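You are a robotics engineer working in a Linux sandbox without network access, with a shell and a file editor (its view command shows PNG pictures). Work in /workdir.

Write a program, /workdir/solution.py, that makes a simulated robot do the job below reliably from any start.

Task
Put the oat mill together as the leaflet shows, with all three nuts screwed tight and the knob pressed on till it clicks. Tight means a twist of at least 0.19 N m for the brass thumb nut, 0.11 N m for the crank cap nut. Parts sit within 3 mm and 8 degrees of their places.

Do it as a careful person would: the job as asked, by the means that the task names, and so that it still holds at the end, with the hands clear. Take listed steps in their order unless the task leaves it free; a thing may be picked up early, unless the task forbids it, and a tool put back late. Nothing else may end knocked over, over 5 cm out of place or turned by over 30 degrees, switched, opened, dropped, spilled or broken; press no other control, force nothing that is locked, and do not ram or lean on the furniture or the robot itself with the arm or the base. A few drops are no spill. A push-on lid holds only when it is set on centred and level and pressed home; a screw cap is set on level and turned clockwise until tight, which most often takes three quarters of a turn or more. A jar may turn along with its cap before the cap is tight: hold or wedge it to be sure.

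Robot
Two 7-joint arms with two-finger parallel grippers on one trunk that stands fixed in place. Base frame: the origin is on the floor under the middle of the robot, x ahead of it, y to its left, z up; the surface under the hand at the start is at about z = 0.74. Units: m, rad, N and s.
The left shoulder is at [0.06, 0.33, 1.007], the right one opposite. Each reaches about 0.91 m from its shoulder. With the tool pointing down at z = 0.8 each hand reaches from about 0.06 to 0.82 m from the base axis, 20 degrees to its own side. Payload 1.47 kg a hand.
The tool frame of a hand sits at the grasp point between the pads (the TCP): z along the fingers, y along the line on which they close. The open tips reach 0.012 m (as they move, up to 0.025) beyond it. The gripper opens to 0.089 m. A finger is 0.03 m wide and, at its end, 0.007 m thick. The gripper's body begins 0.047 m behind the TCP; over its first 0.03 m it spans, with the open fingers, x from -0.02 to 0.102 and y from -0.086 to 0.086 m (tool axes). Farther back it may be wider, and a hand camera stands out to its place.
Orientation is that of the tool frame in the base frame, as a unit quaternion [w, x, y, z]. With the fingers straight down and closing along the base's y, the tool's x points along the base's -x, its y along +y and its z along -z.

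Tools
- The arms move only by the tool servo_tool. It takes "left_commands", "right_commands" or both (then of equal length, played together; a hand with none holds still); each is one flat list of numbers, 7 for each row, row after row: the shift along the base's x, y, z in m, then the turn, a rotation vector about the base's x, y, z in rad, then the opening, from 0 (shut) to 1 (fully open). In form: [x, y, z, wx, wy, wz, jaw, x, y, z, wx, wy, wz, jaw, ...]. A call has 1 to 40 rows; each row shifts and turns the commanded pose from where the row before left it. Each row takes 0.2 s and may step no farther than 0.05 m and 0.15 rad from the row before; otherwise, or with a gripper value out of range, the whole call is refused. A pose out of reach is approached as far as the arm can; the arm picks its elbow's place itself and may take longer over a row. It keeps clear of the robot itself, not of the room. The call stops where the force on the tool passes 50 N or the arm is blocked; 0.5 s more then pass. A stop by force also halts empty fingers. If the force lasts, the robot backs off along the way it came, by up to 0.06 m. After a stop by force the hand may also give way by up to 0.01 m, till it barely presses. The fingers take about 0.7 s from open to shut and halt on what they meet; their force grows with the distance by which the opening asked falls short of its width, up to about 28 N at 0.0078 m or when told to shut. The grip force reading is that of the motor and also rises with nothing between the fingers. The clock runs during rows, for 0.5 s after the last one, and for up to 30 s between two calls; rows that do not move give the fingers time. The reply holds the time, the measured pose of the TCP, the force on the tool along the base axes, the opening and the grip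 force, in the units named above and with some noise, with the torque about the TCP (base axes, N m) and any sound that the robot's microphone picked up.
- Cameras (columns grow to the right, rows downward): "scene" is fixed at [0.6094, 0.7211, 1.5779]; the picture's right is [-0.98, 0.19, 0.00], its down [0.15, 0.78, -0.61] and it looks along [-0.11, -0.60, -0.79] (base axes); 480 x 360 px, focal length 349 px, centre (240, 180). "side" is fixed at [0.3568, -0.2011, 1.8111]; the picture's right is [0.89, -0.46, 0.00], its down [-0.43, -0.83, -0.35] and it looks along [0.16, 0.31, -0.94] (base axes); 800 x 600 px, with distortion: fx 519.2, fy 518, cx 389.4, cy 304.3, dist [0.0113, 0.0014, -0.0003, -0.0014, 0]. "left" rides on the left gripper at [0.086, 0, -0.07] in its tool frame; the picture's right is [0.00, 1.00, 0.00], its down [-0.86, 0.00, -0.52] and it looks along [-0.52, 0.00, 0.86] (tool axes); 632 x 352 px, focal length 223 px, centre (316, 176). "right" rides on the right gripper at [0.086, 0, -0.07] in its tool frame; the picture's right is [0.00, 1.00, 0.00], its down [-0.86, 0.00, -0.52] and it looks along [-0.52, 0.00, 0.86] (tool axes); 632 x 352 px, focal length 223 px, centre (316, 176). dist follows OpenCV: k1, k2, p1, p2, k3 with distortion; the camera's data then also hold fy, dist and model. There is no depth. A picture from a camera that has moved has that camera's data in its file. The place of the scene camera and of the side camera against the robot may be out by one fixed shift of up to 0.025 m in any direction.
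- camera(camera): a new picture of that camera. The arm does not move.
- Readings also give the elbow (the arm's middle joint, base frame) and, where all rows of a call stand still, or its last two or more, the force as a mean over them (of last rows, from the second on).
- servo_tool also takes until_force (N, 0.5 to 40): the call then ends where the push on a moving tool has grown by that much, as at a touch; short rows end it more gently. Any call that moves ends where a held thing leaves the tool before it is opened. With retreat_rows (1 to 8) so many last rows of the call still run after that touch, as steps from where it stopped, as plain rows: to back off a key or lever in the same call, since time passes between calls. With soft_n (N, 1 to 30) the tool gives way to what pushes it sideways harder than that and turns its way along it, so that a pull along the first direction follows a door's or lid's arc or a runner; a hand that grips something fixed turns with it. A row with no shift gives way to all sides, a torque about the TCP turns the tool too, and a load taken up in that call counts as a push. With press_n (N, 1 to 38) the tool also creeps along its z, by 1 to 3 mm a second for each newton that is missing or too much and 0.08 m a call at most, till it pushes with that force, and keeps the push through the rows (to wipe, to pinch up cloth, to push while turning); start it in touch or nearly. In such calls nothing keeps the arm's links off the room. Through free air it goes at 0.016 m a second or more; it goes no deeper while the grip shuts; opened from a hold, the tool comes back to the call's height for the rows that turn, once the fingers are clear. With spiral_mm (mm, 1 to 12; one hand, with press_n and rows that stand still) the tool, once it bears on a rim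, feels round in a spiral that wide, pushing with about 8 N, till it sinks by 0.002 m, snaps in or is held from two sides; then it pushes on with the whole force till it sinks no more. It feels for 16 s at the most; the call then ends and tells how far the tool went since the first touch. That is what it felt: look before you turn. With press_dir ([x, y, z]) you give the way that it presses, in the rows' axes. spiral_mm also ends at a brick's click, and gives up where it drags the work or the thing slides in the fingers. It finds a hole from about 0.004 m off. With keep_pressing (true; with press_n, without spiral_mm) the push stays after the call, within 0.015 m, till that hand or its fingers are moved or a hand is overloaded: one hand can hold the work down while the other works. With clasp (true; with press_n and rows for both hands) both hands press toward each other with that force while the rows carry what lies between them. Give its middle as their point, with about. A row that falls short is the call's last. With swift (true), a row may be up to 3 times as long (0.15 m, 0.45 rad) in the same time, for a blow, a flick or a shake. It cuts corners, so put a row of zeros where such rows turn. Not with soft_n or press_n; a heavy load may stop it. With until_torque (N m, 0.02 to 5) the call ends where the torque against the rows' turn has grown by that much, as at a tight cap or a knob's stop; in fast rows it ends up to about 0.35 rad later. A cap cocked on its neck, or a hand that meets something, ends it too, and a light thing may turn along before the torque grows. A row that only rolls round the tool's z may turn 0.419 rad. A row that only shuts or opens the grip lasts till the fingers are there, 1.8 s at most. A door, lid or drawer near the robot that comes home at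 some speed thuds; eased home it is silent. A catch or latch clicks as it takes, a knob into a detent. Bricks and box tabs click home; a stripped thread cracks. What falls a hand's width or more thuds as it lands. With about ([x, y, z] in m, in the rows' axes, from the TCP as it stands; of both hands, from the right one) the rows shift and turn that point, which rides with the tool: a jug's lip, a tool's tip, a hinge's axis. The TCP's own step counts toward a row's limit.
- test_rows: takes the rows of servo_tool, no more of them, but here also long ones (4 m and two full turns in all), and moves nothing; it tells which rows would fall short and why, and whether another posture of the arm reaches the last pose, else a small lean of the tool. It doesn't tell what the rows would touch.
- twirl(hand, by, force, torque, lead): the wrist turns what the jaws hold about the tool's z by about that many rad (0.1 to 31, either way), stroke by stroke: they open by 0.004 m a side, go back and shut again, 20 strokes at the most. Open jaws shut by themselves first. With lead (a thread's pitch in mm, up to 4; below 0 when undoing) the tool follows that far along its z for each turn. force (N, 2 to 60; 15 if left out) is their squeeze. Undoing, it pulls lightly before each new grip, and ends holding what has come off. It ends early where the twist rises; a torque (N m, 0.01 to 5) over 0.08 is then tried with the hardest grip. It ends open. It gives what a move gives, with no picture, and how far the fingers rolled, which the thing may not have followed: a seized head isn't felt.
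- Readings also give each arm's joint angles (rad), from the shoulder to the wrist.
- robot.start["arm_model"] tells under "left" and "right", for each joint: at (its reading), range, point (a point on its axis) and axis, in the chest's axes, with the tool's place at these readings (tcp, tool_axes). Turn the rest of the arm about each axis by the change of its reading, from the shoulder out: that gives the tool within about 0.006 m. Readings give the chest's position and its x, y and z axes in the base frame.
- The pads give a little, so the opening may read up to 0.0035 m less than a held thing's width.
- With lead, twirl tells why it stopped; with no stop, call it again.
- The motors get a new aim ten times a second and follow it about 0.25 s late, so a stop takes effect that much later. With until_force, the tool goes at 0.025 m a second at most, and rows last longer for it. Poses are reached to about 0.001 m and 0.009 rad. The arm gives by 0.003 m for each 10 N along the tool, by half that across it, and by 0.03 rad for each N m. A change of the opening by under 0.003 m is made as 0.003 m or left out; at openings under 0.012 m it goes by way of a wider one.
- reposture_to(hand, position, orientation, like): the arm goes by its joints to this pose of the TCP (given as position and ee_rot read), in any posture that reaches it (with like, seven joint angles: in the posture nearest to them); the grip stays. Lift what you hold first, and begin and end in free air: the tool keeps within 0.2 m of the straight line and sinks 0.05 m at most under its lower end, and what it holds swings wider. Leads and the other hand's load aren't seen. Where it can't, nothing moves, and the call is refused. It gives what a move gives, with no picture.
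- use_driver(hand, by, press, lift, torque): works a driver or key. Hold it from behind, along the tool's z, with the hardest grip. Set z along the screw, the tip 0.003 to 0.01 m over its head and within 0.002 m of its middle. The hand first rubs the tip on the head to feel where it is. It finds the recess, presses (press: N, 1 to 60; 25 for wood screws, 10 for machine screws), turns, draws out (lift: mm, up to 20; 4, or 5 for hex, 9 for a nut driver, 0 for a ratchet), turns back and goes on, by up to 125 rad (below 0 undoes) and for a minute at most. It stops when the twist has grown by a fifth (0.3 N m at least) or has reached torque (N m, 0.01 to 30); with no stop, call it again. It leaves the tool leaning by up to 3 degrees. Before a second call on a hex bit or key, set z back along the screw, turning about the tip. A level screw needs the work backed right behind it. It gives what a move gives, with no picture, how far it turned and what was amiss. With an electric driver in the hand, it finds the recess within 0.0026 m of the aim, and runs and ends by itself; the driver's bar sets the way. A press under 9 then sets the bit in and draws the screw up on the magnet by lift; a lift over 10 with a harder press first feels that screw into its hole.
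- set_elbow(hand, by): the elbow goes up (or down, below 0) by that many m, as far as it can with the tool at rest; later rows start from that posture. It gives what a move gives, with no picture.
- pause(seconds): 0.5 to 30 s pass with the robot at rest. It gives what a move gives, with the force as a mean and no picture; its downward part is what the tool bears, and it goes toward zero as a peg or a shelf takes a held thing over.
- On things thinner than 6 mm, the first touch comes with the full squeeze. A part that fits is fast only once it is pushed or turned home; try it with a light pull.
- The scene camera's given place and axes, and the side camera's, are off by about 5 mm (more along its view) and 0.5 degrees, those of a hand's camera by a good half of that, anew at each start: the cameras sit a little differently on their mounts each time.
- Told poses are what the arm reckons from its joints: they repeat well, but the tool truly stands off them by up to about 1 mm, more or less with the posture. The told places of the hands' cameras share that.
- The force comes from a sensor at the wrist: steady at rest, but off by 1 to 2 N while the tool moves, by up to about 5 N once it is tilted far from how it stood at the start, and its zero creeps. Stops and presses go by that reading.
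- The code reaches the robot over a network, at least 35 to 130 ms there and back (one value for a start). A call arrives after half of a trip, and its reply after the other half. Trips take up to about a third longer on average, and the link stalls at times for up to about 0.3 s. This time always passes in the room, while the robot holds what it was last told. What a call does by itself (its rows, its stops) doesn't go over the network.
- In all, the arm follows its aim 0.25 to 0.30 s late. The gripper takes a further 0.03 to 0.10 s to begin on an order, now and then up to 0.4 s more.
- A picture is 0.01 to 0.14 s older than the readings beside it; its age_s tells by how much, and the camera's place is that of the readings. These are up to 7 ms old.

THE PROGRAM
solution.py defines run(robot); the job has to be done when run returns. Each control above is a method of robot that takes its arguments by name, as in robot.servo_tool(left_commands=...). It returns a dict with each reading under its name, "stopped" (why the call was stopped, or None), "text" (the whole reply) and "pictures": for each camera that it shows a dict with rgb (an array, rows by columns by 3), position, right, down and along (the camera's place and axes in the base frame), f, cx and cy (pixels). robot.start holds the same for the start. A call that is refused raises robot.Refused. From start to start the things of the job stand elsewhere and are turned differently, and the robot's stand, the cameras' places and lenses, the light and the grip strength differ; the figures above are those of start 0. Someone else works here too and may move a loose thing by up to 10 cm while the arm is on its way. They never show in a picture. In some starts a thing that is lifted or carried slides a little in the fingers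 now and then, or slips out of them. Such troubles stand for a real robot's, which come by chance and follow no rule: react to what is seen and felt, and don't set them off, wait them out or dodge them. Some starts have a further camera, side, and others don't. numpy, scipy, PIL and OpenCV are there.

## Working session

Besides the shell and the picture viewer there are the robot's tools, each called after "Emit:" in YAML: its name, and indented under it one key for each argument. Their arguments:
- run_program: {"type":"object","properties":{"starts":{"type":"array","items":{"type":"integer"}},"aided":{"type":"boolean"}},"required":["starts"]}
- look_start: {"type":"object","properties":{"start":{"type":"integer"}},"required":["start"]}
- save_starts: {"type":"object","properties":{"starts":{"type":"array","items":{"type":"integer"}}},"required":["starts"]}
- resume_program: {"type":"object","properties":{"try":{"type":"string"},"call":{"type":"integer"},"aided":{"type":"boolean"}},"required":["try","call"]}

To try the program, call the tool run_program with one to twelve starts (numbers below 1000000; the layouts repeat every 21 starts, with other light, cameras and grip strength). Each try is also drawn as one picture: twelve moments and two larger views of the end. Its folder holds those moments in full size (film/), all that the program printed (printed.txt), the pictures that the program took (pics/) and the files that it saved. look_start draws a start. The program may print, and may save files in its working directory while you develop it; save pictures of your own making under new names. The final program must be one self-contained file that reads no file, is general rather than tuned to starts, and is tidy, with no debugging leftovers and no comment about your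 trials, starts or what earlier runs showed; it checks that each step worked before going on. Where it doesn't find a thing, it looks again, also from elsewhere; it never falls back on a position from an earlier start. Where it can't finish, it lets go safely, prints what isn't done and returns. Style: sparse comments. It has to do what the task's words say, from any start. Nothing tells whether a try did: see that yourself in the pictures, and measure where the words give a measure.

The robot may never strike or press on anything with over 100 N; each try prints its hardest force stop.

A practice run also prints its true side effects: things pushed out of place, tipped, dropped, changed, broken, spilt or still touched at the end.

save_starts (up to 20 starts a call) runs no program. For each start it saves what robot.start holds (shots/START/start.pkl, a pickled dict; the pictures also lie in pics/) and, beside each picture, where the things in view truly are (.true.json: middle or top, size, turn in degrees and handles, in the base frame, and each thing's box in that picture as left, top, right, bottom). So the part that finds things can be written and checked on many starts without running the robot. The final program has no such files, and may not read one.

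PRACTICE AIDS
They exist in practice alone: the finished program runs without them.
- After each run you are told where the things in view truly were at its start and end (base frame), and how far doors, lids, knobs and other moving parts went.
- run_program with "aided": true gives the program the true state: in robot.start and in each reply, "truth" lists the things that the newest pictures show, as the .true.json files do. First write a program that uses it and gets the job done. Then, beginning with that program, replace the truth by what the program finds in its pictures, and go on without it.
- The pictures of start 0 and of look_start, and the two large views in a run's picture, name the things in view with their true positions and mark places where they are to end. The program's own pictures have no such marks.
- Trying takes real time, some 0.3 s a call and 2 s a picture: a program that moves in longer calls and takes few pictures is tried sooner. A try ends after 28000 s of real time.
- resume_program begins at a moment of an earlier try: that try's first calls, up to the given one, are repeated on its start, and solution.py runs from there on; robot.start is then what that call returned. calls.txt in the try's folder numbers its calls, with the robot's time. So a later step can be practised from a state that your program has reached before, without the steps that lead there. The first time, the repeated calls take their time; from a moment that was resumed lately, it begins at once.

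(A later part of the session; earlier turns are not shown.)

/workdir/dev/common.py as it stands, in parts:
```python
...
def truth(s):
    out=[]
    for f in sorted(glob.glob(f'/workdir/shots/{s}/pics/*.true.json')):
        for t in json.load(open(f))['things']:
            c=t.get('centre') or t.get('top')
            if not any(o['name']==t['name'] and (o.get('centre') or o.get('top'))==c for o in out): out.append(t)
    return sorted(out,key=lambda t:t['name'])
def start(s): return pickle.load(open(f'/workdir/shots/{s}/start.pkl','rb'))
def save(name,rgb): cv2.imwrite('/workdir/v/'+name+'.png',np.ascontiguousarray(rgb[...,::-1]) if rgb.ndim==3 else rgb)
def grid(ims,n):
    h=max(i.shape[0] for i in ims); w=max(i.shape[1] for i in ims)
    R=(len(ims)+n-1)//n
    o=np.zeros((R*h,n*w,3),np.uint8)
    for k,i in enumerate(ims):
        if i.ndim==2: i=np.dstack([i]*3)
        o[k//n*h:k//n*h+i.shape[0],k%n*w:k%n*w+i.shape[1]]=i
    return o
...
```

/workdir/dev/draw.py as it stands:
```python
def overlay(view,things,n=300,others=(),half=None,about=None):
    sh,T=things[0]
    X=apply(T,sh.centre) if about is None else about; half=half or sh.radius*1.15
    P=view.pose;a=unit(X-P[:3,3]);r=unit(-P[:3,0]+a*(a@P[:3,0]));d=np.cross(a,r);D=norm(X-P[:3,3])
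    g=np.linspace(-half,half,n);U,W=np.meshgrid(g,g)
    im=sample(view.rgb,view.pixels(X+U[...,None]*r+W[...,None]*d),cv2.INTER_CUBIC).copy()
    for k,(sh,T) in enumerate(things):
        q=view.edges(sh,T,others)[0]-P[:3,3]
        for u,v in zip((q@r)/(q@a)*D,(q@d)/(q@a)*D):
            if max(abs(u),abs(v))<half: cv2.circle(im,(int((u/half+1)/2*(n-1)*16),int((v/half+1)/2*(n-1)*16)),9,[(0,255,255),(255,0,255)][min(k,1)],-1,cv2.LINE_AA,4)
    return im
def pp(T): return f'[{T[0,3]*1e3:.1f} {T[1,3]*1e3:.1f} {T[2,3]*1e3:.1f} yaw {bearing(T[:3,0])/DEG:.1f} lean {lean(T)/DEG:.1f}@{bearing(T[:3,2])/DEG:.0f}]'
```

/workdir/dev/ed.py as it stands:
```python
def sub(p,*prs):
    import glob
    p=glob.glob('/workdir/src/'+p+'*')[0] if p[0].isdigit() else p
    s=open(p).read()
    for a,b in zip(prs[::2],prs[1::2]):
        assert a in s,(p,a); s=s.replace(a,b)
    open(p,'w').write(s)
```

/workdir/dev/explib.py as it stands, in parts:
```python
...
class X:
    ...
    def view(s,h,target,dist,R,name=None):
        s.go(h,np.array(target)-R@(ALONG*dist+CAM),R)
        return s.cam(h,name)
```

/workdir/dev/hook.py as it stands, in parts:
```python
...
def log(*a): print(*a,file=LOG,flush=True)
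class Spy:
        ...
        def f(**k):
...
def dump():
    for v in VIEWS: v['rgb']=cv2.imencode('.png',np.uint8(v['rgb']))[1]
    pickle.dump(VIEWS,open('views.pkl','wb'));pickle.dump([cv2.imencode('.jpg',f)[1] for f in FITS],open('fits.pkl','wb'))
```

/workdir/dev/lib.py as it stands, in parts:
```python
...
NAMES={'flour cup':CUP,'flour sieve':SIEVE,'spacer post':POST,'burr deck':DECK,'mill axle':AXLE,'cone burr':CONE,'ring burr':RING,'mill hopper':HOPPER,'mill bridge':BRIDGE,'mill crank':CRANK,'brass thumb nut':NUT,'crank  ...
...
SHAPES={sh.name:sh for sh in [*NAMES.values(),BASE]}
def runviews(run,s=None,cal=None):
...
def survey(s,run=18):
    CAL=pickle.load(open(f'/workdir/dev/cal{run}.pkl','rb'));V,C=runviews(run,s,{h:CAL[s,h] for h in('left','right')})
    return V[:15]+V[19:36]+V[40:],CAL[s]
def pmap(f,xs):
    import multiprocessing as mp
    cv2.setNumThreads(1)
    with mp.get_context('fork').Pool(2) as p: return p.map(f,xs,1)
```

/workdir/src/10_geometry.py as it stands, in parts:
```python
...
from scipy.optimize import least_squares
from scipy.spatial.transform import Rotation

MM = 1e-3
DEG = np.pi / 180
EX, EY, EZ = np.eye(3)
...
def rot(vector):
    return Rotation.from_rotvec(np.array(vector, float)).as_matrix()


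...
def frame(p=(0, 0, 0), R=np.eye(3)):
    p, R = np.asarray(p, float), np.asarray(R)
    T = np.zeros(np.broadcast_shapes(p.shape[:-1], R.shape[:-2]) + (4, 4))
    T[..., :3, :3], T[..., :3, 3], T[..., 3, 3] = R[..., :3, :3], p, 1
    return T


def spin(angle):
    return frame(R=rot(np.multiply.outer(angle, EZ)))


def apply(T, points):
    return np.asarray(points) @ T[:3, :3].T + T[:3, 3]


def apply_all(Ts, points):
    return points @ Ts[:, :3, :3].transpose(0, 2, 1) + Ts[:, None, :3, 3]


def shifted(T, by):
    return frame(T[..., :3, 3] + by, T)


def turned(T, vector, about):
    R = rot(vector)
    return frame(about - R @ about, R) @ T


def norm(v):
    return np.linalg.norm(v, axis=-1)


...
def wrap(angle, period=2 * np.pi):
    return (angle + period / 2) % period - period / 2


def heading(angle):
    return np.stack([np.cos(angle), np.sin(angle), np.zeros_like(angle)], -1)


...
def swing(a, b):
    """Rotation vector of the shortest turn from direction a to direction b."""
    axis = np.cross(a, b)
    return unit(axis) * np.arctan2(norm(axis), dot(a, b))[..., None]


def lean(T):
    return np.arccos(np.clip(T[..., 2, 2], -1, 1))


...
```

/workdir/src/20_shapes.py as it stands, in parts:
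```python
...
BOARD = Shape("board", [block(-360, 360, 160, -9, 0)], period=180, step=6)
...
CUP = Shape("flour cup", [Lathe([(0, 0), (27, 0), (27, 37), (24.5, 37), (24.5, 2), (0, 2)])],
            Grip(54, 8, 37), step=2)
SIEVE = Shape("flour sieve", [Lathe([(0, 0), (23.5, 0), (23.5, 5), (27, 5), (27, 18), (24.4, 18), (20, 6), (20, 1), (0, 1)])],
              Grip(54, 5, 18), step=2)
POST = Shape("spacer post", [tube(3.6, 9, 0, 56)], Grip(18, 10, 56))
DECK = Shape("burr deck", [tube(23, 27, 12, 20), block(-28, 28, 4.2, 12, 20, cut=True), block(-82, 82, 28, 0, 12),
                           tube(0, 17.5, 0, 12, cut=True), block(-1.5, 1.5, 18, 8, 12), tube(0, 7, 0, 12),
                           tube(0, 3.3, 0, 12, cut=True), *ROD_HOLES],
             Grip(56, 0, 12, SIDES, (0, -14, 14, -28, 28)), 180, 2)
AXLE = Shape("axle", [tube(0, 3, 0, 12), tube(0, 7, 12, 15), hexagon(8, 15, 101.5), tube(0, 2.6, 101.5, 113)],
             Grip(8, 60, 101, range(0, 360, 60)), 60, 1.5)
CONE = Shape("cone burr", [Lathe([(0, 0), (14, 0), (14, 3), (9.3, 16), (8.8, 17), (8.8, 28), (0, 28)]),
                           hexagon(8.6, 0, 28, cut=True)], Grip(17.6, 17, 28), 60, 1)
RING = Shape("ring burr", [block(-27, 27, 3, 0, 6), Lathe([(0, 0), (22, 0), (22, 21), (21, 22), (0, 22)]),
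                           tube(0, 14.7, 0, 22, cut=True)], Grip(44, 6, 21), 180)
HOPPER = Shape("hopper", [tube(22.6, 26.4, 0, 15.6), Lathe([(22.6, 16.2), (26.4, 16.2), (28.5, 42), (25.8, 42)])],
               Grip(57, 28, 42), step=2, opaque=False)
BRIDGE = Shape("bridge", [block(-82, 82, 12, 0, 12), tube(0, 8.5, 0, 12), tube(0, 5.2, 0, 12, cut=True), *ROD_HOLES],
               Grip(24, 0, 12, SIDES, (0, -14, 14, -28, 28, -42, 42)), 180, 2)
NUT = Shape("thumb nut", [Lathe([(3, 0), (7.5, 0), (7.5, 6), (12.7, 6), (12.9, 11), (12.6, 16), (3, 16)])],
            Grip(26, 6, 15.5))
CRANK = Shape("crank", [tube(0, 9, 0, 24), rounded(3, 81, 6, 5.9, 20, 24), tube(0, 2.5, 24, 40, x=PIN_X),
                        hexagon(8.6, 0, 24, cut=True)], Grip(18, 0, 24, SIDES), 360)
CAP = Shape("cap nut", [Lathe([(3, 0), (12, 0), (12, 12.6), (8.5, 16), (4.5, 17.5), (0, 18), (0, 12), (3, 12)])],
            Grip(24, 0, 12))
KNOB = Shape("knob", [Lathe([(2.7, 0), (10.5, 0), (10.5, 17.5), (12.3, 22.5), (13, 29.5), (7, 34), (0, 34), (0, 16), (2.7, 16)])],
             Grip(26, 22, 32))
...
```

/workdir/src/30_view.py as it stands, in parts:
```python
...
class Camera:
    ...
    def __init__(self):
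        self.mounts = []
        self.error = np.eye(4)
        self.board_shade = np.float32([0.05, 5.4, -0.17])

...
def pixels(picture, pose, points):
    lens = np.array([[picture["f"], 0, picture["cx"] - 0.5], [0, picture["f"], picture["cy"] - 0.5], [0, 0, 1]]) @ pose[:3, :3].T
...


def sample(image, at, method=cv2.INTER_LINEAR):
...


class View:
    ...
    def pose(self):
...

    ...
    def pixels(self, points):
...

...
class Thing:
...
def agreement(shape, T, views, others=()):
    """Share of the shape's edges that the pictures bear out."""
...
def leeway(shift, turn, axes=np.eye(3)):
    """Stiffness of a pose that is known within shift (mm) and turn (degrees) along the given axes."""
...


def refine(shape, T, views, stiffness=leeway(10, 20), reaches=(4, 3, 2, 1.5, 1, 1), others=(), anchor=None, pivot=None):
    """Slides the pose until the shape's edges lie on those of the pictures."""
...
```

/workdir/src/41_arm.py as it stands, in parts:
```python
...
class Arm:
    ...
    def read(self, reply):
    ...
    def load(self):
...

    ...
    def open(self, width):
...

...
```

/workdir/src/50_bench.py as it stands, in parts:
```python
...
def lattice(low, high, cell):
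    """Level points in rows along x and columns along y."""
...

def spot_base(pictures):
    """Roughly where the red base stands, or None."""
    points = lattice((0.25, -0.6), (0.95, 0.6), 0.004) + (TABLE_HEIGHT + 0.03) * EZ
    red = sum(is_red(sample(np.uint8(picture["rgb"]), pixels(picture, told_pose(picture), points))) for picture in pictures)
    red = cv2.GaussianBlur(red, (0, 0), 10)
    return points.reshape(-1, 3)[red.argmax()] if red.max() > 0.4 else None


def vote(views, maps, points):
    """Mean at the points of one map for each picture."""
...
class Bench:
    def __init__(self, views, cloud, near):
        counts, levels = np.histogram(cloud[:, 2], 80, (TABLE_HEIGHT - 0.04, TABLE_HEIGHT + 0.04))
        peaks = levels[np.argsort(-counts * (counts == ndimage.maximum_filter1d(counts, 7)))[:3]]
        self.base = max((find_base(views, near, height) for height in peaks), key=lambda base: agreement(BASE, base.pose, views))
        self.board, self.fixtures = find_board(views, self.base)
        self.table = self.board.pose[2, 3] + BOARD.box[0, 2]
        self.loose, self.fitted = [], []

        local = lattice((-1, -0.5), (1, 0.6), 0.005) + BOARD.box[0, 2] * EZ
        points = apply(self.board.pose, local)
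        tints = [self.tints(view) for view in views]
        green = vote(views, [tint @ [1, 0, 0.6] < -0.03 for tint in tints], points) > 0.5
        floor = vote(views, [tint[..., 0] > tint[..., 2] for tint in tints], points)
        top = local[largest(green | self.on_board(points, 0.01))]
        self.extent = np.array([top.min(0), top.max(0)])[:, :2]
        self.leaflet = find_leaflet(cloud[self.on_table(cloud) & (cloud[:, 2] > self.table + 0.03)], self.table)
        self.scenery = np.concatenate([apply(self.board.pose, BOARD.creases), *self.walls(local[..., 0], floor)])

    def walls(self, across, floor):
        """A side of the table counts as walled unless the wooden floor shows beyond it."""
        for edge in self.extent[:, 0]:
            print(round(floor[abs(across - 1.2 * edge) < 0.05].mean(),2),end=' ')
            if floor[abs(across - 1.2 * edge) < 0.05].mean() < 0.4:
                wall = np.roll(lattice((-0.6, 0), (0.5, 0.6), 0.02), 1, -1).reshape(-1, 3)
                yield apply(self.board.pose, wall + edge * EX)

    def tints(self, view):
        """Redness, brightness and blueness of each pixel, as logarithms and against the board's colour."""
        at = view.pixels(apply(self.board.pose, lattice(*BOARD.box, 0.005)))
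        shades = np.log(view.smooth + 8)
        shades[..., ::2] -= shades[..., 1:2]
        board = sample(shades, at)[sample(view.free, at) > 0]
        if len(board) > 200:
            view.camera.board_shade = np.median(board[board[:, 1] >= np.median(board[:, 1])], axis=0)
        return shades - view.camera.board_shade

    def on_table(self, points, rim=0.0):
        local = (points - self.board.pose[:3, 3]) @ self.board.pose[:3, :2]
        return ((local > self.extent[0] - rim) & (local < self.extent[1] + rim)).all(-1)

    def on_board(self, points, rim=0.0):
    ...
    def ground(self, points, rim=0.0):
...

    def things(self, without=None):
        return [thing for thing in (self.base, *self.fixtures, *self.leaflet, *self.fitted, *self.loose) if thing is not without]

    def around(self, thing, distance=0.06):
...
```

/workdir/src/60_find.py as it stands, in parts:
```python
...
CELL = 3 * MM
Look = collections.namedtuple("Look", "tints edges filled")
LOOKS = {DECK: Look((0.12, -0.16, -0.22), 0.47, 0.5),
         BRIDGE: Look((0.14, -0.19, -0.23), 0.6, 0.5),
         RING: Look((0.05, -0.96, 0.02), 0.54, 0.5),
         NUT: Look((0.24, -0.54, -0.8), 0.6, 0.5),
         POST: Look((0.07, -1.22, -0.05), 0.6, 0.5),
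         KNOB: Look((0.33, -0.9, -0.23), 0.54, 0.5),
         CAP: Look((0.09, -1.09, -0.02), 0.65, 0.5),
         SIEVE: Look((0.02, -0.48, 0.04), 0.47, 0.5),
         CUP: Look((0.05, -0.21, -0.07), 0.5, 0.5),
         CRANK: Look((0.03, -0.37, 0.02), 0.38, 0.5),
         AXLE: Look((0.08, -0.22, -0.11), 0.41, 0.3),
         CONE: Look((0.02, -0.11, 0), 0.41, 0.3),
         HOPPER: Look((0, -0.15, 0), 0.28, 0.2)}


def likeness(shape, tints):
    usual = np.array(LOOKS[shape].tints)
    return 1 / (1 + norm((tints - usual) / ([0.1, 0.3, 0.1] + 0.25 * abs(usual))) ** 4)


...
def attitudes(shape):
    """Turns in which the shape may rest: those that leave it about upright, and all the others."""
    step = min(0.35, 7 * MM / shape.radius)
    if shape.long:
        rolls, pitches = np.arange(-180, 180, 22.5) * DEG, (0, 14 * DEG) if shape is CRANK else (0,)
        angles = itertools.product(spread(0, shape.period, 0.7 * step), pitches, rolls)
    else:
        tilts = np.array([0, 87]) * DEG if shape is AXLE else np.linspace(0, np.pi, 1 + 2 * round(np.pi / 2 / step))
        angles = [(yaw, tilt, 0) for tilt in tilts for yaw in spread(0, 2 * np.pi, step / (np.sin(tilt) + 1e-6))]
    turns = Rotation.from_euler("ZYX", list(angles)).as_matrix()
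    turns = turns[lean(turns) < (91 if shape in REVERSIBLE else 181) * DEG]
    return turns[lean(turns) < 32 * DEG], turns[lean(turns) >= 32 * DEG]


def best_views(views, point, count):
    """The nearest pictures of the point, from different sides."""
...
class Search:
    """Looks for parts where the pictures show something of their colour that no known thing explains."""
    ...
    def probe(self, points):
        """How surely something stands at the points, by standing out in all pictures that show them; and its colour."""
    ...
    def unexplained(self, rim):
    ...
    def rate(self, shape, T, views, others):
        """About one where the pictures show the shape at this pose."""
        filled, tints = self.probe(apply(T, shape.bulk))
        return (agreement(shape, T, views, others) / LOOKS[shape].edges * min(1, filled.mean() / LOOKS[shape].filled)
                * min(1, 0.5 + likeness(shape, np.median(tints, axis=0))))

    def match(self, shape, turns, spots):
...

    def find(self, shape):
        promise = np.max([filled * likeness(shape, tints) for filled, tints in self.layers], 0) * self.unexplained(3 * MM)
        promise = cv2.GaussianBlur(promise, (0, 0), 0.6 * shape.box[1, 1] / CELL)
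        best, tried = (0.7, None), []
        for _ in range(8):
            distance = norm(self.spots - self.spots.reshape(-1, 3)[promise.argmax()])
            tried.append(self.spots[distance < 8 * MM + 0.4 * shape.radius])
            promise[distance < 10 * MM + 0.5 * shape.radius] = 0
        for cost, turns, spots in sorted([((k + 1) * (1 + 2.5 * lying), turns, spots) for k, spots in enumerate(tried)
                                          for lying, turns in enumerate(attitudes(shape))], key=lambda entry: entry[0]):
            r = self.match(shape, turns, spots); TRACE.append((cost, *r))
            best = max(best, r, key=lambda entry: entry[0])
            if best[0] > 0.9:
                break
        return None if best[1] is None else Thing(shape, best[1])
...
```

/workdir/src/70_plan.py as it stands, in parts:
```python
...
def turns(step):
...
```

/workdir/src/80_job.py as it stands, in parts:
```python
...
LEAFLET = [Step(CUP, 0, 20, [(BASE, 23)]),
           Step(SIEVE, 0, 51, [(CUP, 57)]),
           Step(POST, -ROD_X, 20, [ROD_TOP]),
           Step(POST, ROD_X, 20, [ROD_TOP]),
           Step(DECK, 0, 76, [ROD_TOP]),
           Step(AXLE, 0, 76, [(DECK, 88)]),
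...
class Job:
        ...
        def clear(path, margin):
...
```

View /workdir/v/a.png

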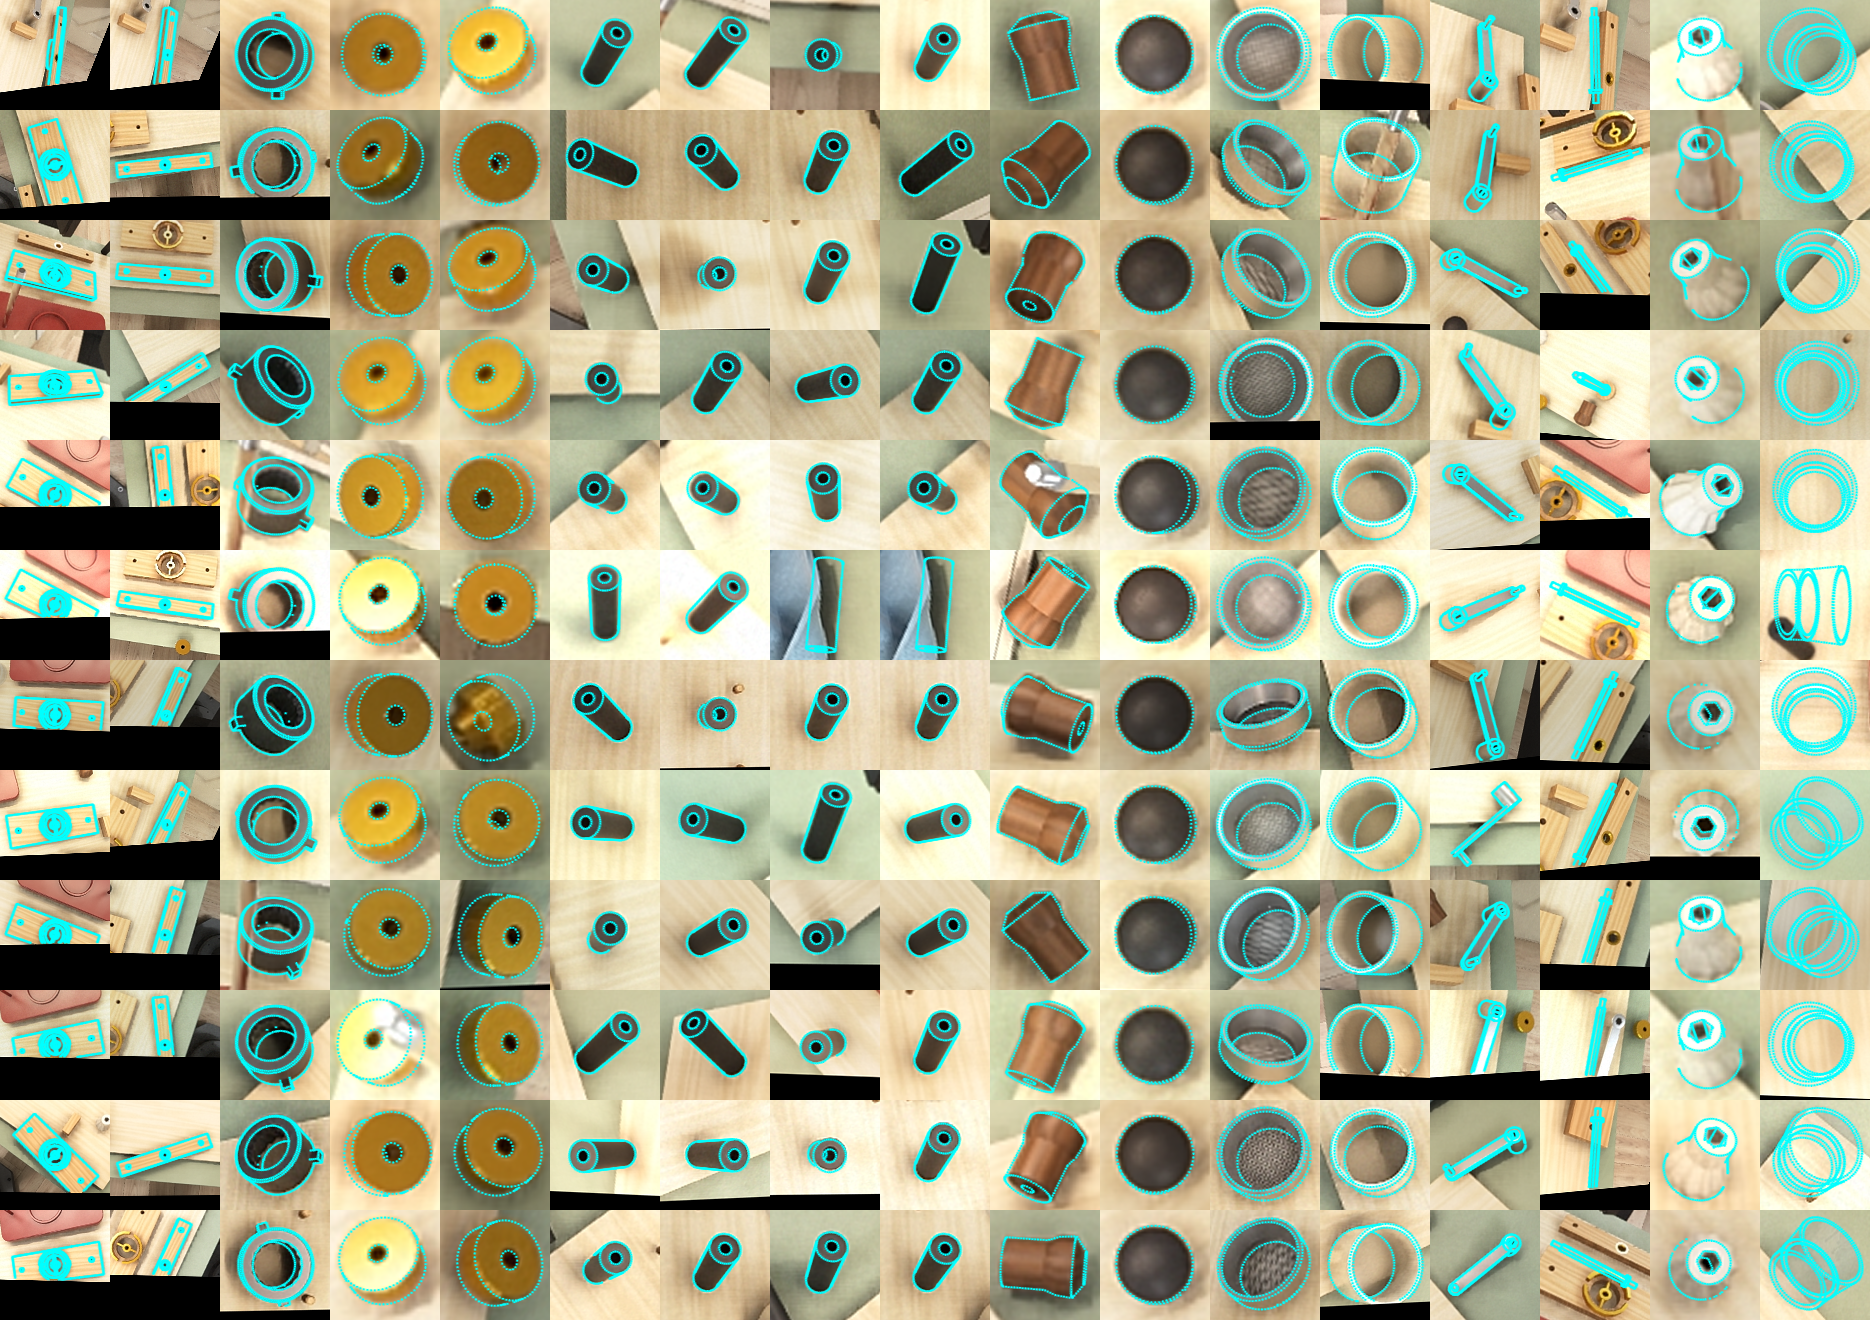

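```bash
cd /workdir/dev && cat > q.py <<'E'
from lib import *
V,cloud=survey(6);c=np.array([.557,-.334,.753]);vs=best_views(V,c,8)
best=max([(agreement(NUT,T,vs),T) for T in [refine(NUT,frame(c,spin(a)[:3,:3]@rot(EY*np.pi/2))@frame(-NUT.centre),vs,leeway((1,1,.1),(.1,.1,5))) for a in turns(10)]],key=lambda e:e[0]);print(best[0],pp(best[1]))
ims=[overlay(v,[(NUT,best[1])],220,half=.022) for v in vs]
V,C=runviews(17)
T=frame((.0,0,0))
exec(open('world21.py').read().split('def world21')[0])
print([t for t in truth(21) if 'base' in t['name']])
save('a',grid(ims,8))
E
python q.py
```

```text
0.35053330762473284 [557.3 -325.2 753.0 yaw 91.1 lean 90.0@-89]
[]
```

View /workdir/v/a.png

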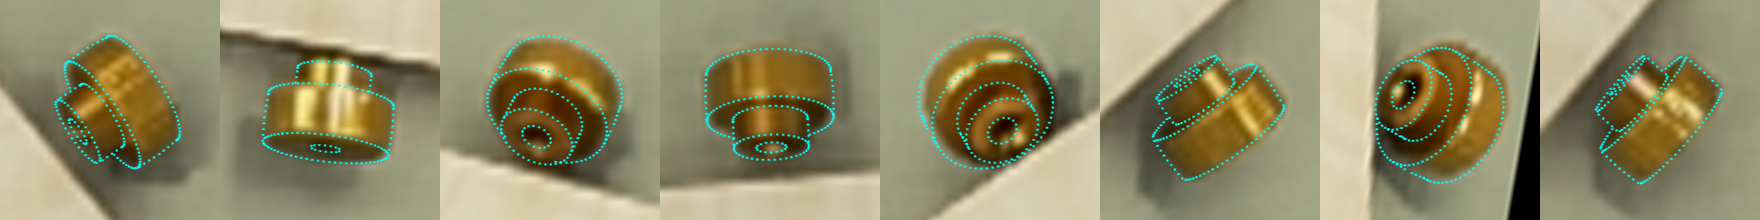

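```bash
cd /workdir/dev && cat > q.py <<'E'
from ed import sub
sub('20','(3, 0), (7.5, 0), (7.5, 6), (12.7, 6)','(3, 0), (6, 0), (6, 5.5), (12.7, 6.2)')
sub('30','self.board_shade = np.float32([0.05, 5.4, -0.17])','self.table_shade = np.float32([-0.03, 5.1, -0.17])')
s=open('/workdir/src/50_bench.py').read()
a=s.index('    def tints');b=s.index('    def on_table')
s=s[:a]+'''    def tints(self, view):
        """Redness, brightness and blueness of each pixel, as logarithms and against the table round the board."""
        points = apply(self.board.pose, lattice(BOARD.box[0] - 0.1, BOARD.box[1] + 0.1, 0.005))
        at = view.pixels(points[self.on_table(points) & ~self.on_board(points, 0.015)])
        shades = np.log(view.smooth + 8)
        shades[..., ::2] -= shades[..., 1:2]
        table = sample(shades, at)[sample(view.free, at) > 0]
        if len(table) > 500:
            view.camera.table_shade = np.median(table, axis=0)
        return shades - view.camera.table_shade

'''+s[b:]
open('/workdir/src/50_bench.py','w').write(s)
sub('50','''        tints = [self.tints(view) for view in views]
        green = vote(views, [tint @ [1, 0, 0.6] < -0.03 for tint in tints], points) > 0.5
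        floor = vote(views, [tint[..., 0] > tint[..., 2] for tint in tints], points)
''','''        self.extent = BOARD.box[:, :2] * 1.25
        tints = [self.tints(view) for view in views]
        green = vote(views, [norm(tint[..., ::2]) < 0.06 for tint in tints], points) > 0.5
        floor = vote(views, [tint @ [1, -0.1, -1] for tint in tints], points)
''','''            print(round(floor[abs(across - 1.2 * edge) < 0.05].mean(),2),end=' ')
            if floor[abs(across - 1.2 * edge) < 0.05].mean() < 0.4:''','''            beyond = floor[(abs(across - 1.15 * edge) < 0.05) & (floor != 0)]
            print(round(edge,2),np.percentile(beyond,[25,50,75]).round(2),end=' ')
            if 2 * (beyond > 0.05).sum() <= len(beyond):''')
s=open('/workdir/src/60_find.py').read()
a=s.index('    def find(')
s=s[:a]+'''    def leads(self, shape):
        """Turns and spots at which to try the shape, the likeliest first."""
        promise = np.max([filled * likeness(shape, tints) for filled, tints in self.layers], 0) * self.unexplained(3 * MM)
        promise = cv2.GaussianBlur(promise, (0, 0), 0.6 * shape.box[1, 1] / CELL)
        if shape.radius > 3 * shape.box[1, 1] and shape is not POST:
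            offsets = lattice([-shape.radius] * 2, [shape.radius] * 2, CELL)
            bars = [np.float32((abs(offsets @ way) < CELL) & (norm(offsets) < shape.radius)) for way in heading(turns(20) / 2)]
            promise = np.max([cv2.filter2D(promise, -1, bar / bar.sum()) for bar in bars], axis=0)
        leads = [(0, attitudes(AXLE)[0], self.bench.fixtures[0].pose[None, :3, 3])] if shape is AXLE else []
        for rank in range(1, 9):
            distance = norm(self.spots - self.spots.reshape(-1, 3)[promise.argmax()])
            spots = self.spots[distance < 10 * MM + 0.3 * shape.radius]
            promise[distance < 10 * MM + 0.5 * shape.radius] = 0
            leads += [(rank * weight, options, spots) for weight, options in zip((1, 2.5), attitudes(shape))]
        return [lead[1:] for lead in sorted(leads, key=lambda lead: lead[0])]

    def find(self, shapes):
        """Adds those of the shapes that can be found to the bench's loose things, the plain cases first."""
        missing = sorted(shapes, key=list(LOOKS).index)
        for tries, least in ((1, 0.9), (4, 0.9), (14, 0.7)):
            for shape in list(missing):
                best = (least, None)
                for options, spots in self.leads(shape)[:tries]:
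                    r = self.match(shape, options, spots); TRACE.append((shape, tries, *r))
                    best = max(best, r, key=lambda entry: entry[0])
                    if best[0] > 0.9:
                        break
                if best[1] is not None:
                    self.bench.loose.append(Thing(shape, best[1]))
                    missing.remove(shape)
TRACE=[]
'''
open('/workdir/src/60_find.py','w').write(s)
sub('60','(0.12, -0.16, -0.22), 0.47, 0.5','(0.2, 0.15, -0.22), 0.47, 0.85','(0.14, -0.19, -0.23), 0.6, 0.5','(0.22, 0.14, -0.23), 0.6, 0.8',
'(0.05, -0.96, 0.02), 0.54, 0.5','(0.13, -0.6, 0.02), 0.54, 0.9','(0.24, -0.54, -0.8), 0.6, 0.5','(0.3, -0.2, -0.8), 0.55, 0.9',
'''         POST: Look((0.07, -1.22, -0.05), 0.6, 0.5),
''','''         CAP: Look((0.17, -0.75, -0.02), 0.72, 0.9),
         POST: Look((0.15, -0.85, -0.05), 0.62, 0.85),
''','(0.33, -0.9, -0.23), 0.54, 0.5','(0.4, -0.5, -0.23), 0.54, 0.85','''         CAP: Look((0.09, -1.09, -0.02), 0.65, 0.5),
''','','(0.02, -0.48, 0.04), 0.47, 0.5','(0.1, -0.13, 0.02), 0.47, 0.85','(0.05, -0.21, -0.07), 0.5, 0.5','(0.14, 0.07, -0.07), 0.5, 0.65',
'(0.03, -0.37, 0.02), 0.38, 0.5','(0.1, 0, 0.02), 0.38, 0.8','(0.08, -0.22, -0.11), 0.41, 0.3','(0.16, 0.13, -0.11), 0.41, 0.3',
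'(0.02, -0.11, 0), 0.41, 0.3','(0.1, 0.2, 0), 0.41, 0.55','(0, -0.15, 0), 0.28, 0.2','(0.07, 0.2, 0), 0.28, 0.35')
E
python q.py; cat > f2.py <<'E'
from lib import *
import sys
def job(s):
    V,cloud=survey(s,RUN);t=time.time();b=Bench(V,cloud,spot_base(start(s)['pictures'].values()));S=Search(b,V);out=[]
    TR=[(NAMES[t['name']],np.array(t['centre']),t['tilt']) for t in truth(s) if t['name'] in NAMES]
    TRACE.clear();S.find([st.shape for st in LEAFLET]);print(s,round(time.time()-t),len(TRACE),flush=True)
    for sh in LOOKS:
        L=[t for t in b.loose if t.shape is sh];n=sum(st.shape is sh for st in LEAFLET);tr=[x for x in TRACE if x[0] is sh]
        if len(L)<n or tr[-1][1]>4: print('  ',s,sh.name,len(L),[(x[1],round(float(x[2]),2)) for x in tr if x[2]>.55])
        for th in L+[Thing(sh,max([x for x in tr if x[1]>4],key=lambda e:e[2])[3]) for k in range(n-len(L))]:
            T=th.pose;c=th.centre;vs=best_views(V,c,10);fl,col=S.probe(apply(T,sh.bulk));ag=agreement(sh,T,vs,b.around(th))
            e=min([(norm(c-p)*1e3,lean(T)/DEG-ti) for x,p,ti in TR if x is sh]+[(999,0)])
            if 4<e[0]<999 and (e[0]<40 or n==1) or e[0]<40 and abs(e[1])>6: print('   ERR',s,sh.name,np.round(e))
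            out.append(dict(s=s,name=sh.name,T=T,ag=ag,fl=fl.mean(),col=np.median(col,0),im=overlay(vs[0],[(sh,T)],90)))
    return out
RUN=int(sys.argv[1]);R=sum(pmap(job,eval(sys.argv[2])),[]);pickle.dump(R,open(f'found{RUN}.pkl','wb'));print()
for sh in LOOKS:
    r=[x for x in R if x['name']==sh.name];P=lambda f,q:np.percentile([f(x) for x in r],q).round(2)
    print(sh.name,'ag',P(lambda x:x['ag'],[0,15,50]),'fl',P(lambda x:x['fl'],[0,15,50]),'col',np.median([x['col'] for x in r],0).round(2),np.std([x['col'] for x in r],0).round(2))
save('a',grid([x['im'] for x in R],17))
E
time python f2.py 18 'range(12)'
```

```text
-0.56 [-0.07  0.12  0.22] 0.64 [-0.09 -0.07 -0.04] 1 42 34
-0.56 [-0.08  0.09  0.2 ] 0.64 [-0.08 -0.07 -0.04] 0 83 88
   1 spacer post 4 [(1, 1.16), (1, 1.16), (4, 1.13), (14, 1.15)]
-0.56 [-0.09  0.09  0.2 ] 0.64 [-0.13 -0.09 -0.06] 2 62 44
   0 thumb nut 2 [(1, 1.17), (1, 0.89), (4, 0.89), (4, 0.89), (4, 0.7), (4, 0.89), (14, 0.89), (14, 0.89), (14, 0.7), (14, 0.89), (14, 0.85), (14, 0.74), (14, 0.89), (14, 0.89), (14, 0.8), (14, 0.7), (14, 0.89), (14, 0.7)]
   0 spacer post 4 [(1, 1.01), (1, 1.15), (14, 1.16), (14, 0.57), (14, 1.1)]
   0 cone burr 1 [(14, 0.97)]
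   0 hopper 1 [(4, 0.61), (14, 0.63), (14, 1.28)]
-0.56 [-0.07  0.1   0.18] 0.64 [-0.1  -0.09 -0.04] 3 63 53
   2 flour cup 0 []
   ERR 2 flour cup [187.  90.]
   ERR 2 hopper [173.   4.]
-0.56 [-0.07  0.1   0.19] 0.64 [-0.06 -0.05 -0.03] 4 82 59
   3 ring burr 1 [(1, 0.6), (4, 0.6), (4, 0.86), (4, 0.6), (14, 0.86), (14, 0.93)]
   3 cap nut 1 [(14, 1.03)]
   3 spacer post 4 [(4, 1.14), (4, 1.09), (4, 1.16), (14, 1.14)]
-0.56 [-0.07  0.1   0.18] 0.64 [-0.12 -0.11 -0.06] 5 76 70
   ERR 4 flour sieve [176. 155.]
   4 flour cup 0 []
   ERR 4 flour cup [12. 19.]
   4 cone burr 1 [(14, 1.1)]
-0.56 [-0.07  0.1   0.2 ] 0.64 [-0.09 -0.07 -0.06] 6 105 71
   6 ring burr 1 [(14, 0.71), (14, 0.59)]
   6 thumb nut 1 [(1, 1.25), (1, 0.55), (4, 0.55), (4, 0.55), (4, 0.57), (14, 0.55), (14, 0.55), (14, 0.57), (14, 0.55)]
   ERR 6 thumb nut [  6. -39.]
   6 spacer post 4 [(1, 1.22), (1, 1.11), (4, 1.12), (4, 0.79), (14, 0.79), (14, 1.12)]
-0.56 [-0.1   0.08  0.17] 0.63 [-0.09 -0.08 -0.06] 8 40 26
-0.56 [-0.09  0.11  0.23] 0.64 [-0.11 -0.09 -0.05] 9 45 33
   5 cap nut 1 [(1, 0.56), (14, 1.05)]
   5 knob 0 [(4, 0.67), (14, 0.67), (14, 0.67), (14, 0.62), (14, 0.64)]
   5 cone burr 0 []
   ERR 5 cone burr [332. 109.]
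-0.56 [-0.1   0.08  0.15] 0.64 [-0.14 -0.13 -0.09] 7 166 56
-0.56 [-0.08  0.1   0.21] 0.63 [-0.11 -0.08 -0.07] 10 51 38
   7 crank 1 [(4, 0.57), (14, 0.57), (14, 0.96)]
   ERR 7 crank [157.  -0.]
   7 hopper 0 [(14, 0.62)]
   ERR 7 hopper [161.  85.]
-0.56 [-0.06  0.11  0.2 ] 0.64 [-0.07 -0.06 -0.04] 11 91 64
   11 spacer post 4 [(4, 1.06), (4, 1.11), (14, 1.06), (14, 1.14)]
   11 hopper 0 [(4, 0.57), (14, 0.57), (14, 0.61)]
   ERR 11 hopper [28. 42.]
   10 cap nut 1 [(14, 1.01)]

burr deck ag [0.45 0.46 0.48] fl [0.89 0.95 0.96] col [ 0.18  0.01 -0.17] [0.04 0.04 0.02]
bridge ag [0.55 0.6  0.65] fl [0.69 0.9  0.94] col [ 0.19 -0.01 -0.18] [0.04 0.05 0.01]
ring burr ag [0.5  0.53 0.56] fl [0.92 0.93 0.95] col [ 0.11 -0.82  0.04] [0.04 0.13 0.02]
thumb nut ag [0.4  0.57 0.62] fl [0.81 0.89 0.93] col [ 0.27 -0.35 -0.75] [0.03 0.14 0.09]
cap nut ag [0.71 0.72 0.73] fl [0.94 0.94 0.95] col [ 0.14 -0.88  0.03] [0.01 0.05 0.01]
spacer post ag [0.63 0.66 0.7 ] fl [0.88 0.93 0.95] col [ 0.16 -1.01 -0.03] [0.04 0.08 0.02]
knob ag [0.49 0.52 0.56] fl [0.62 0.91 0.95] col [ 0.36 -0.63 -0.18] [0.01 0.09 0.02]
flour sieve ag [0.44 0.46 0.49] fl [0.85 0.91 0.93] col [ 0.07 -0.31  0.07] [0.02 0.07 0.03]
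flour cup ag [0.22 0.39 0.49] fl [0.67 0.69 0.78] col [ 0.12 -0.12 -0.05] [0.02 0.06 0.02]
crank ag [0.34 0.38 0.41] fl [0.89 0.89 0.91] col [ 0.08 -0.16  0.06] [0.03 0.06 0.03]
axle ag [0.39 0.41 0.42] fl [0.9  0.91 0.92] col [ 0.13 -0.03 -0.05] [0.02 0.02 0.  ]
cone burr ag [0.17 0.39 0.41] fl [0.61 0.63 0.71] col [0.07 0.08 0.06] [0.02 0.04 0.04]
hopper ag [0.17 0.22 0.32] fl [0.37 0.42 0.46] col [0.07 0.04 0.03] [0.03 0.05 0.02]
real	8m4.115s
user	15m6.310s
sys	0m3.169s
```

```bash
cd /workdir/dev && cat > q.py <<'E'
from ed import sub
s=open('/workdir/src/60_find.py').read()
a=s.index('LOOKS = ');b=s.index('def likeness')
s=s[:a]+'''LOOKS = {DECK: Look((0.18, 0.01, -0.17), 0.47, 0.85),
         BRIDGE: Look((0.19, -0.01, -0.18), 0.6, 0.8),
         NUT: Look((0.27, -0.35, -0.75), 0.52, 0.85),
         KNOB: Look((0.36, -0.63, -0.18), 0.52, 0.7),
         RING: Look((0.11, -0.82, 0.04), 0.54, 0.9),
         CAP: Look((0.14, -0.88, 0.03), 0.72, 0.9),
         POST: Look((0.16, -1.01, -0.03), 0.65, 0.8),
         CUP: Look((0.12, -0.12, -0.05), 0.5, 0.65),
         SIEVE: Look((0.07, -0.31, 0.07), 0.48, 0.9),
         AXLE: Look((0.13, -0.03, -0.05), 0.41, 0.8),
         CRANK: Look((0.08, -0.16, 0.06), 0.38, 0.87),
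         CONE: Look((0.07, 0.08, 0.06), 0.41, 0.6),
         HOPPER: Look((0.07, 0.04, 0.03), 0.29, 0.35)}


'''+s[b:]
open('/workdir/src/60_find.py','w').write(s)
sub('60','''"""Turns in which the shape may rest: those that leave it about upright, and all the others."""''','''"""Turns in which the shape may rest: about upright, lying or upside down, and propped up."""''',
'''    return turns[lean(turns) < 32 * DEG], turns[lean(turns) >= 32 * DEG]''',
'''    kinds = np.where(lean(turns) < 32 * DEG, 0, np.where(abs(wrap(lean(turns), np.pi / 2)) < 15 * DEG, 1, 2))
    return [turns[kinds == kind] for kind in np.unique(kinds)]''','zip((1, 2.5), attitudes','zip((1, 1.5, 4.5), attitudes',
'''        return (agreement(shape, T, views, others) / LOOKS[shape].edges * min(1, filled.mean() / LOOKS[shape].filled)
                * min(1, 0.5 + likeness(shape, np.median(tints, axis=0))))''','''        rests = self.bench.settled(shape, T) is not None or self.bench.props(Thing(shape, T))
        return (agreement(shape, T, views, others) / LOOKS[shape].edges * min(1, filled.mean() / LOOKS[shape].filled)
                * min(1, 0.3 + likeness(shape, np.median(tints, axis=0))) * (1 if rests else 0.8))''',
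'((1, 0.9), (4, 0.9), (14, 0.7))','((2, 0.9), (4, 0.9), (9, 0.85), (16, 0.65))')
sub('50','''    def things(self''','''    def settled(self, shape, T):
        """The pose close to T in which the shape rests on the board or the table, if there is one."""
        middle = apply(T, shape.centre)
        low = apply(T, shape.skin) - middle
        low = low[low[:, 2] < low[:, 2].min() + 0.013]
        tips = lattice((-10, -10), (11, 11), 1).reshape(-1, 3) * DEG
        options = frame(middle, rot(tips))
        points = apply_all(options, low[::1 + len(low) // 1000])
        lifts = (self.ground(points) - points[..., 2]).max(1)
        best = np.argmin(lifts + 0.12 * shape.box[1, 1] * norm(tips))
        if abs(tips[best]).max() > 9.5 * DEG or abs(lifts[best]) > 3.5 * MM:
            return None
        T = turned(T, swing(T[:3, 2], EZ) if lean(options[best] @ T) < 2.5 * DEG else tips[best], middle)
        points = apply(T, shape.skin)
        return shifted(T, (self.ground(points, -0.5 * MM) - points[:, 2]).max() * EZ)

    def props(self, thing):
        """The things that this one touches."""
        tree = cKDTree(thing.skin)
        return [other for other in self.around(thing, 0.01) if tree.query(other.skin, distance_upper_bound=0.01)[0].min() < 2 * MM + other.shape.step / 2]

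    def things(self''')
sub('10','from scipy.spatial.transform','from scipy.spatial import cKDTree\nfrom scipy.spatial.transform')
sub('50','''            print(round(edge,2),np.percentile(beyond,[25,50,75]).round(2),end=' ')
            if 2 * (beyond > 0.05).sum() <= len(beyond):''','''            if 4 * (beyond > 0.06).sum() <= len(beyond):''')
E
python q.py; time python f2.py 18 'range(12)'
```

```text
0 37 28
1 39 28
   1 spacer post 4 [(2, 1.1), (2, 1.13), (2, 1.07), (4, 0.89), (9, 0.89), (9, 0.91)]
3 35 20
   0 spacer post 4 [(2, 0.96), (2, 1.1), (2, 1.03), (9, 1.05)]
2 49 34
4 43 20
   2 spacer post 4 [(2, 1.02), (2, 1.0), (2, 1.06), (4, 0.84), (4, 0.84), (9, 0.84), (9, 0.84), (9, 1.04)]
5 89 79
6 100 86
   6 thumb nut 2 [(2, 1.33), (2, 0.58), (2, 0.69), (4, 0.58), (4, 0.69), (4, 0.58), (4, 0.69), (9, 0.58), (9, 0.69), (9, 0.58), (9, 0.69), (9, 0.78), (9, 0.59), (16, 0.58), (16, 0.69), (16, 0.58), (16, 0.69), (16, 0.78), (16, 0.59), (16, 0.72), (16, 0.68), (16, 0.6)]
   ERR 6 thumb nut [  6. -39.]
   6 ring burr 1 [(4, 0.87), (4, 0.77), (9, 0.87), (9, 0.77), (9, 0.86), (9, 0.85), (9, 0.73), (9, 0.97)]
   6 spacer post 4 [(2, 1.17), (2, 1.06), (2, 0.8), (2, 0.8), (4, 0.8), (4, 0.76), (4, 0.8), (4, 0.76), (9, 0.8), (9, 0.76), (9, 1.07), (9, 0.8), (9, 0.76), (9, 1.07)]
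8 54 26
9 48 20
   5 knob 1 [(2, 0.84), (4, 0.84), (4, 0.84), (9, 0.84), (9, 0.84), (9, 0.84), (9, 0.84), (16, 0.84), (16, 0.84), (16, 0.84), (16, 0.84), (16, 0.59), (16, 0.84), (16, 0.81)]
   5 hopper 1 [(2, 0.87), (2, 0.57), (4, 0.87), (4, 0.58), (9, 0.87), (9, 0.58), (9, 0.66), (9, 0.57)]
7 149 64
10 43 20
   7 spacer post 4 [(2, 1.05), (2, 1.07), (2, 0.88), (2, 0.88), (4, 0.88), (4, 0.77), (4, 0.88), (4, 0.77), (9, 0.88), (9, 0.77), (9, 1.03), (9, 0.88), (9, 0.77), (9, 1.02)]
   7 crank 1 [(2, 0.87), (4, 0.87), (9, 0.87), (9, 0.87)]
   7 hopper 1 [(9, 1.24)]
11 60 47
   11 spacer post 4 [(2, 1.02), (4, 1.06), (9, 1.0), (9, 0.99)]

burr deck ag [0.45 0.46 0.48] fl [0.89 0.95 0.96] col [ 0.18  0.01 -0.17] [0.04 0.04 0.02]
bridge ag [0.55 0.6  0.65] fl [0.69 0.9  0.94] col [ 0.19 -0.   -0.18] [0.04 0.05 0.01]
thumb nut ag [0.4  0.57 0.62] fl [0.81 0.89 0.93] col [ 0.27 -0.35 -0.75] [0.03 0.14 0.08]
knob ag [0.49 0.52 0.56] fl [0.62 0.91 0.95] col [ 0.36 -0.63 -0.18] [0.01 0.09 0.02]
ring burr ag [0.5  0.53 0.56] fl [0.92 0.93 0.96] col [ 0.11 -0.81  0.04] [0.04 0.12 0.02]
cap nut ag [0.71 0.72 0.73] fl [0.94 0.94 0.95] col [ 0.14 -0.88  0.03] [0.01 0.05 0.01]
spacer post ag [0.62 0.66 0.7 ] fl [0.88 0.93 0.95] col [ 0.16 -1.02 -0.03] [0.04 0.09 0.02]
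flour cup ag [0.46 0.48 0.52] fl [0.67 0.73 0.78] col [ 0.11 -0.12 -0.03] [0.01 0.06 0.02]
flour sieve ag [0.44 0.47 0.49] fl [0.91 0.92 0.93] col [ 0.07 -0.31  0.07] [0.02 0.05 0.02]
axle ag [0.39 0.41 0.42] fl [0.9  0.91 0.92] col [ 0.13 -0.03 -0.05] [0.02 0.02 0.  ]
crank ag [0.34 0.38 0.41] fl [0.77 0.89 0.91] col [ 0.08 -0.15  0.07] [0.02 0.05 0.02]
cone burr ag [0.38 0.4  0.42] fl [0.61 0.63 0.71] col [0.07 0.08 0.06] [0.02 0.04 0.02]
hopper ag [0.24 0.28 0.33] fl [0.37 0.42 0.52] col [0.04 0.04 0.04] [0.03 0.06 0.01]
real	6m28.185s
user	12m23.265s
sys	0m3.119s
```

```bash
cd /workdir/dev && cat >> lib.py <<'E'
def bench(s,run=18):
    f=f'/workdir/dev/cache_b{run}_{s}.pkl';A={sh.name:sh for sh in globals().values() if isinstance(sh,Shape)}
    class Pk(pickle.Pickler):
        def persistent_id(s,o): return o.name if isinstance(o,Shape) else None
    class Un(pickle.Unpickler):
        def persistent_load(s,n): return A[n]
    if not os.path.exists(f):
        V,cloud=survey(s,run)
        with open(f,'wb') as o: Pk(o).dump(Bench(V,cloud,spot_base(start(s)['pictures'].values())))
    return Un(open(f,'rb')).load()
E
cat > q.py <<'E'
from lib import *
R=pickle.load(open('found18.pkl','rb'))
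def job(s):
    b=bench(s);b.loose=[Thing(SHAPES[x['name']],x['T']) for x in R if x['s']==s];o=[]
    TR=[(NAMES[t['name']],np.array(t['centre']),t['tilt']) for t in truth(s) if t['name'] in NAMES]
    for th in b.loose:
        T=b.settled(th.shape,th.pose);ti=[t for x,p,t in TR if norm(p-th.centre)<.01]
        if T is None or lean(T)>.001 or ti and ti[0]>1: o.append(f"{th.shape.name} {ti} {lean(th.pose)/DEG:.0f}->{'None' if T is None else round(lean(T)/DEG)} {[p.shape.name for p in b.props(th)] or ''}")
    return str(s)+': '+'; '.join(o)
print('\n'.join(pmap(job,range(12))))
V,cloud=survey(6);c=np.array([.557,-.334,.753]);vs=best_views(V,c,10)
T=refine(NUT,frame(c,spin(-np.pi/2)[:3,:3]@rot(EY*np.pi/2))@frame(-NUT.centre),vs,leeway(1,3));print(agreement(NUT,T,vs),pp(T))
W=[x['T'] for x in R if x['s']==6 and x['name']=='thumb nut'][1]
save('a',grid([overlay(v,[(NUT,U)],160,half=.022,about=c) for U in (T,W) for v in vs],10))
E
python q.py
```

```text
0: bridge [14] 14->14 ; knob [] 86->85 ; axle [0] 0->None ['axle holder']; crank [14] 14->16 ; hopper [13] 13->13 
1: knob [] 84->86 ; flour sieve [15] 16->15 ; axle [0] 0->None ['axle holder']; crank [14] 14->15 ['crank rest']
2: knob [] 85->85 ; flour sieve [13] 13->12 ; axle [0] 0->None ['axle holder']; crank [21] 22->22 
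3: bridge [31] 31->24 ; knob [] 85->85 ; ring burr [17] 18->16 ; axle [0] 0->None ['axle holder']; crank [14] 14->16 
4: knob [] 86->85 ; axle [0] 0->None ['axle holder']; crank [14] 14->16 ; cone burr [30] 30->28 
5: knob [] 84->85 ['leaflet']; axle [0] 0->None ['axle holder']; crank [14] 14->15 
6: bridge [16] 15->16 ; thumb nut [90] 51->42 ; knob [] 84->85 ; flour sieve [22] 22->20 ; axle [0] 0->None ['axle holder']; crank [14] 15->15 
7: knob [] 85->85 ; flour sieve [13] 15->13 ; axle [0] 0->None ['axle holder']; crank [90] 92->90 
8: knob [] 85->85 ; flour cup [14] 15->14 ; flour sieve [20] 21->18 ; axle [0] 0->None ['axle holder']; crank [4] 3->None ['crank rest']
9: knob [] 87->86 ; ring burr [17] 17->16 ; flour sieve [16] 17->15 ; axle [0] 0->None ['axle holder']; crank [14] 15->16 
10: knob [] 85->85 ; axle [0] 0->None ['axle holder']; crank [8] 9->9 
11: knob [] 86->85 ; axle [0] 0->None ['axle holder']; crank [14] 15->16 ; hopper [15] 16->15 
0.3580897393816661 [557.1 -325.0 752.9 yaw 90.0 lean 90.9@-90]
```

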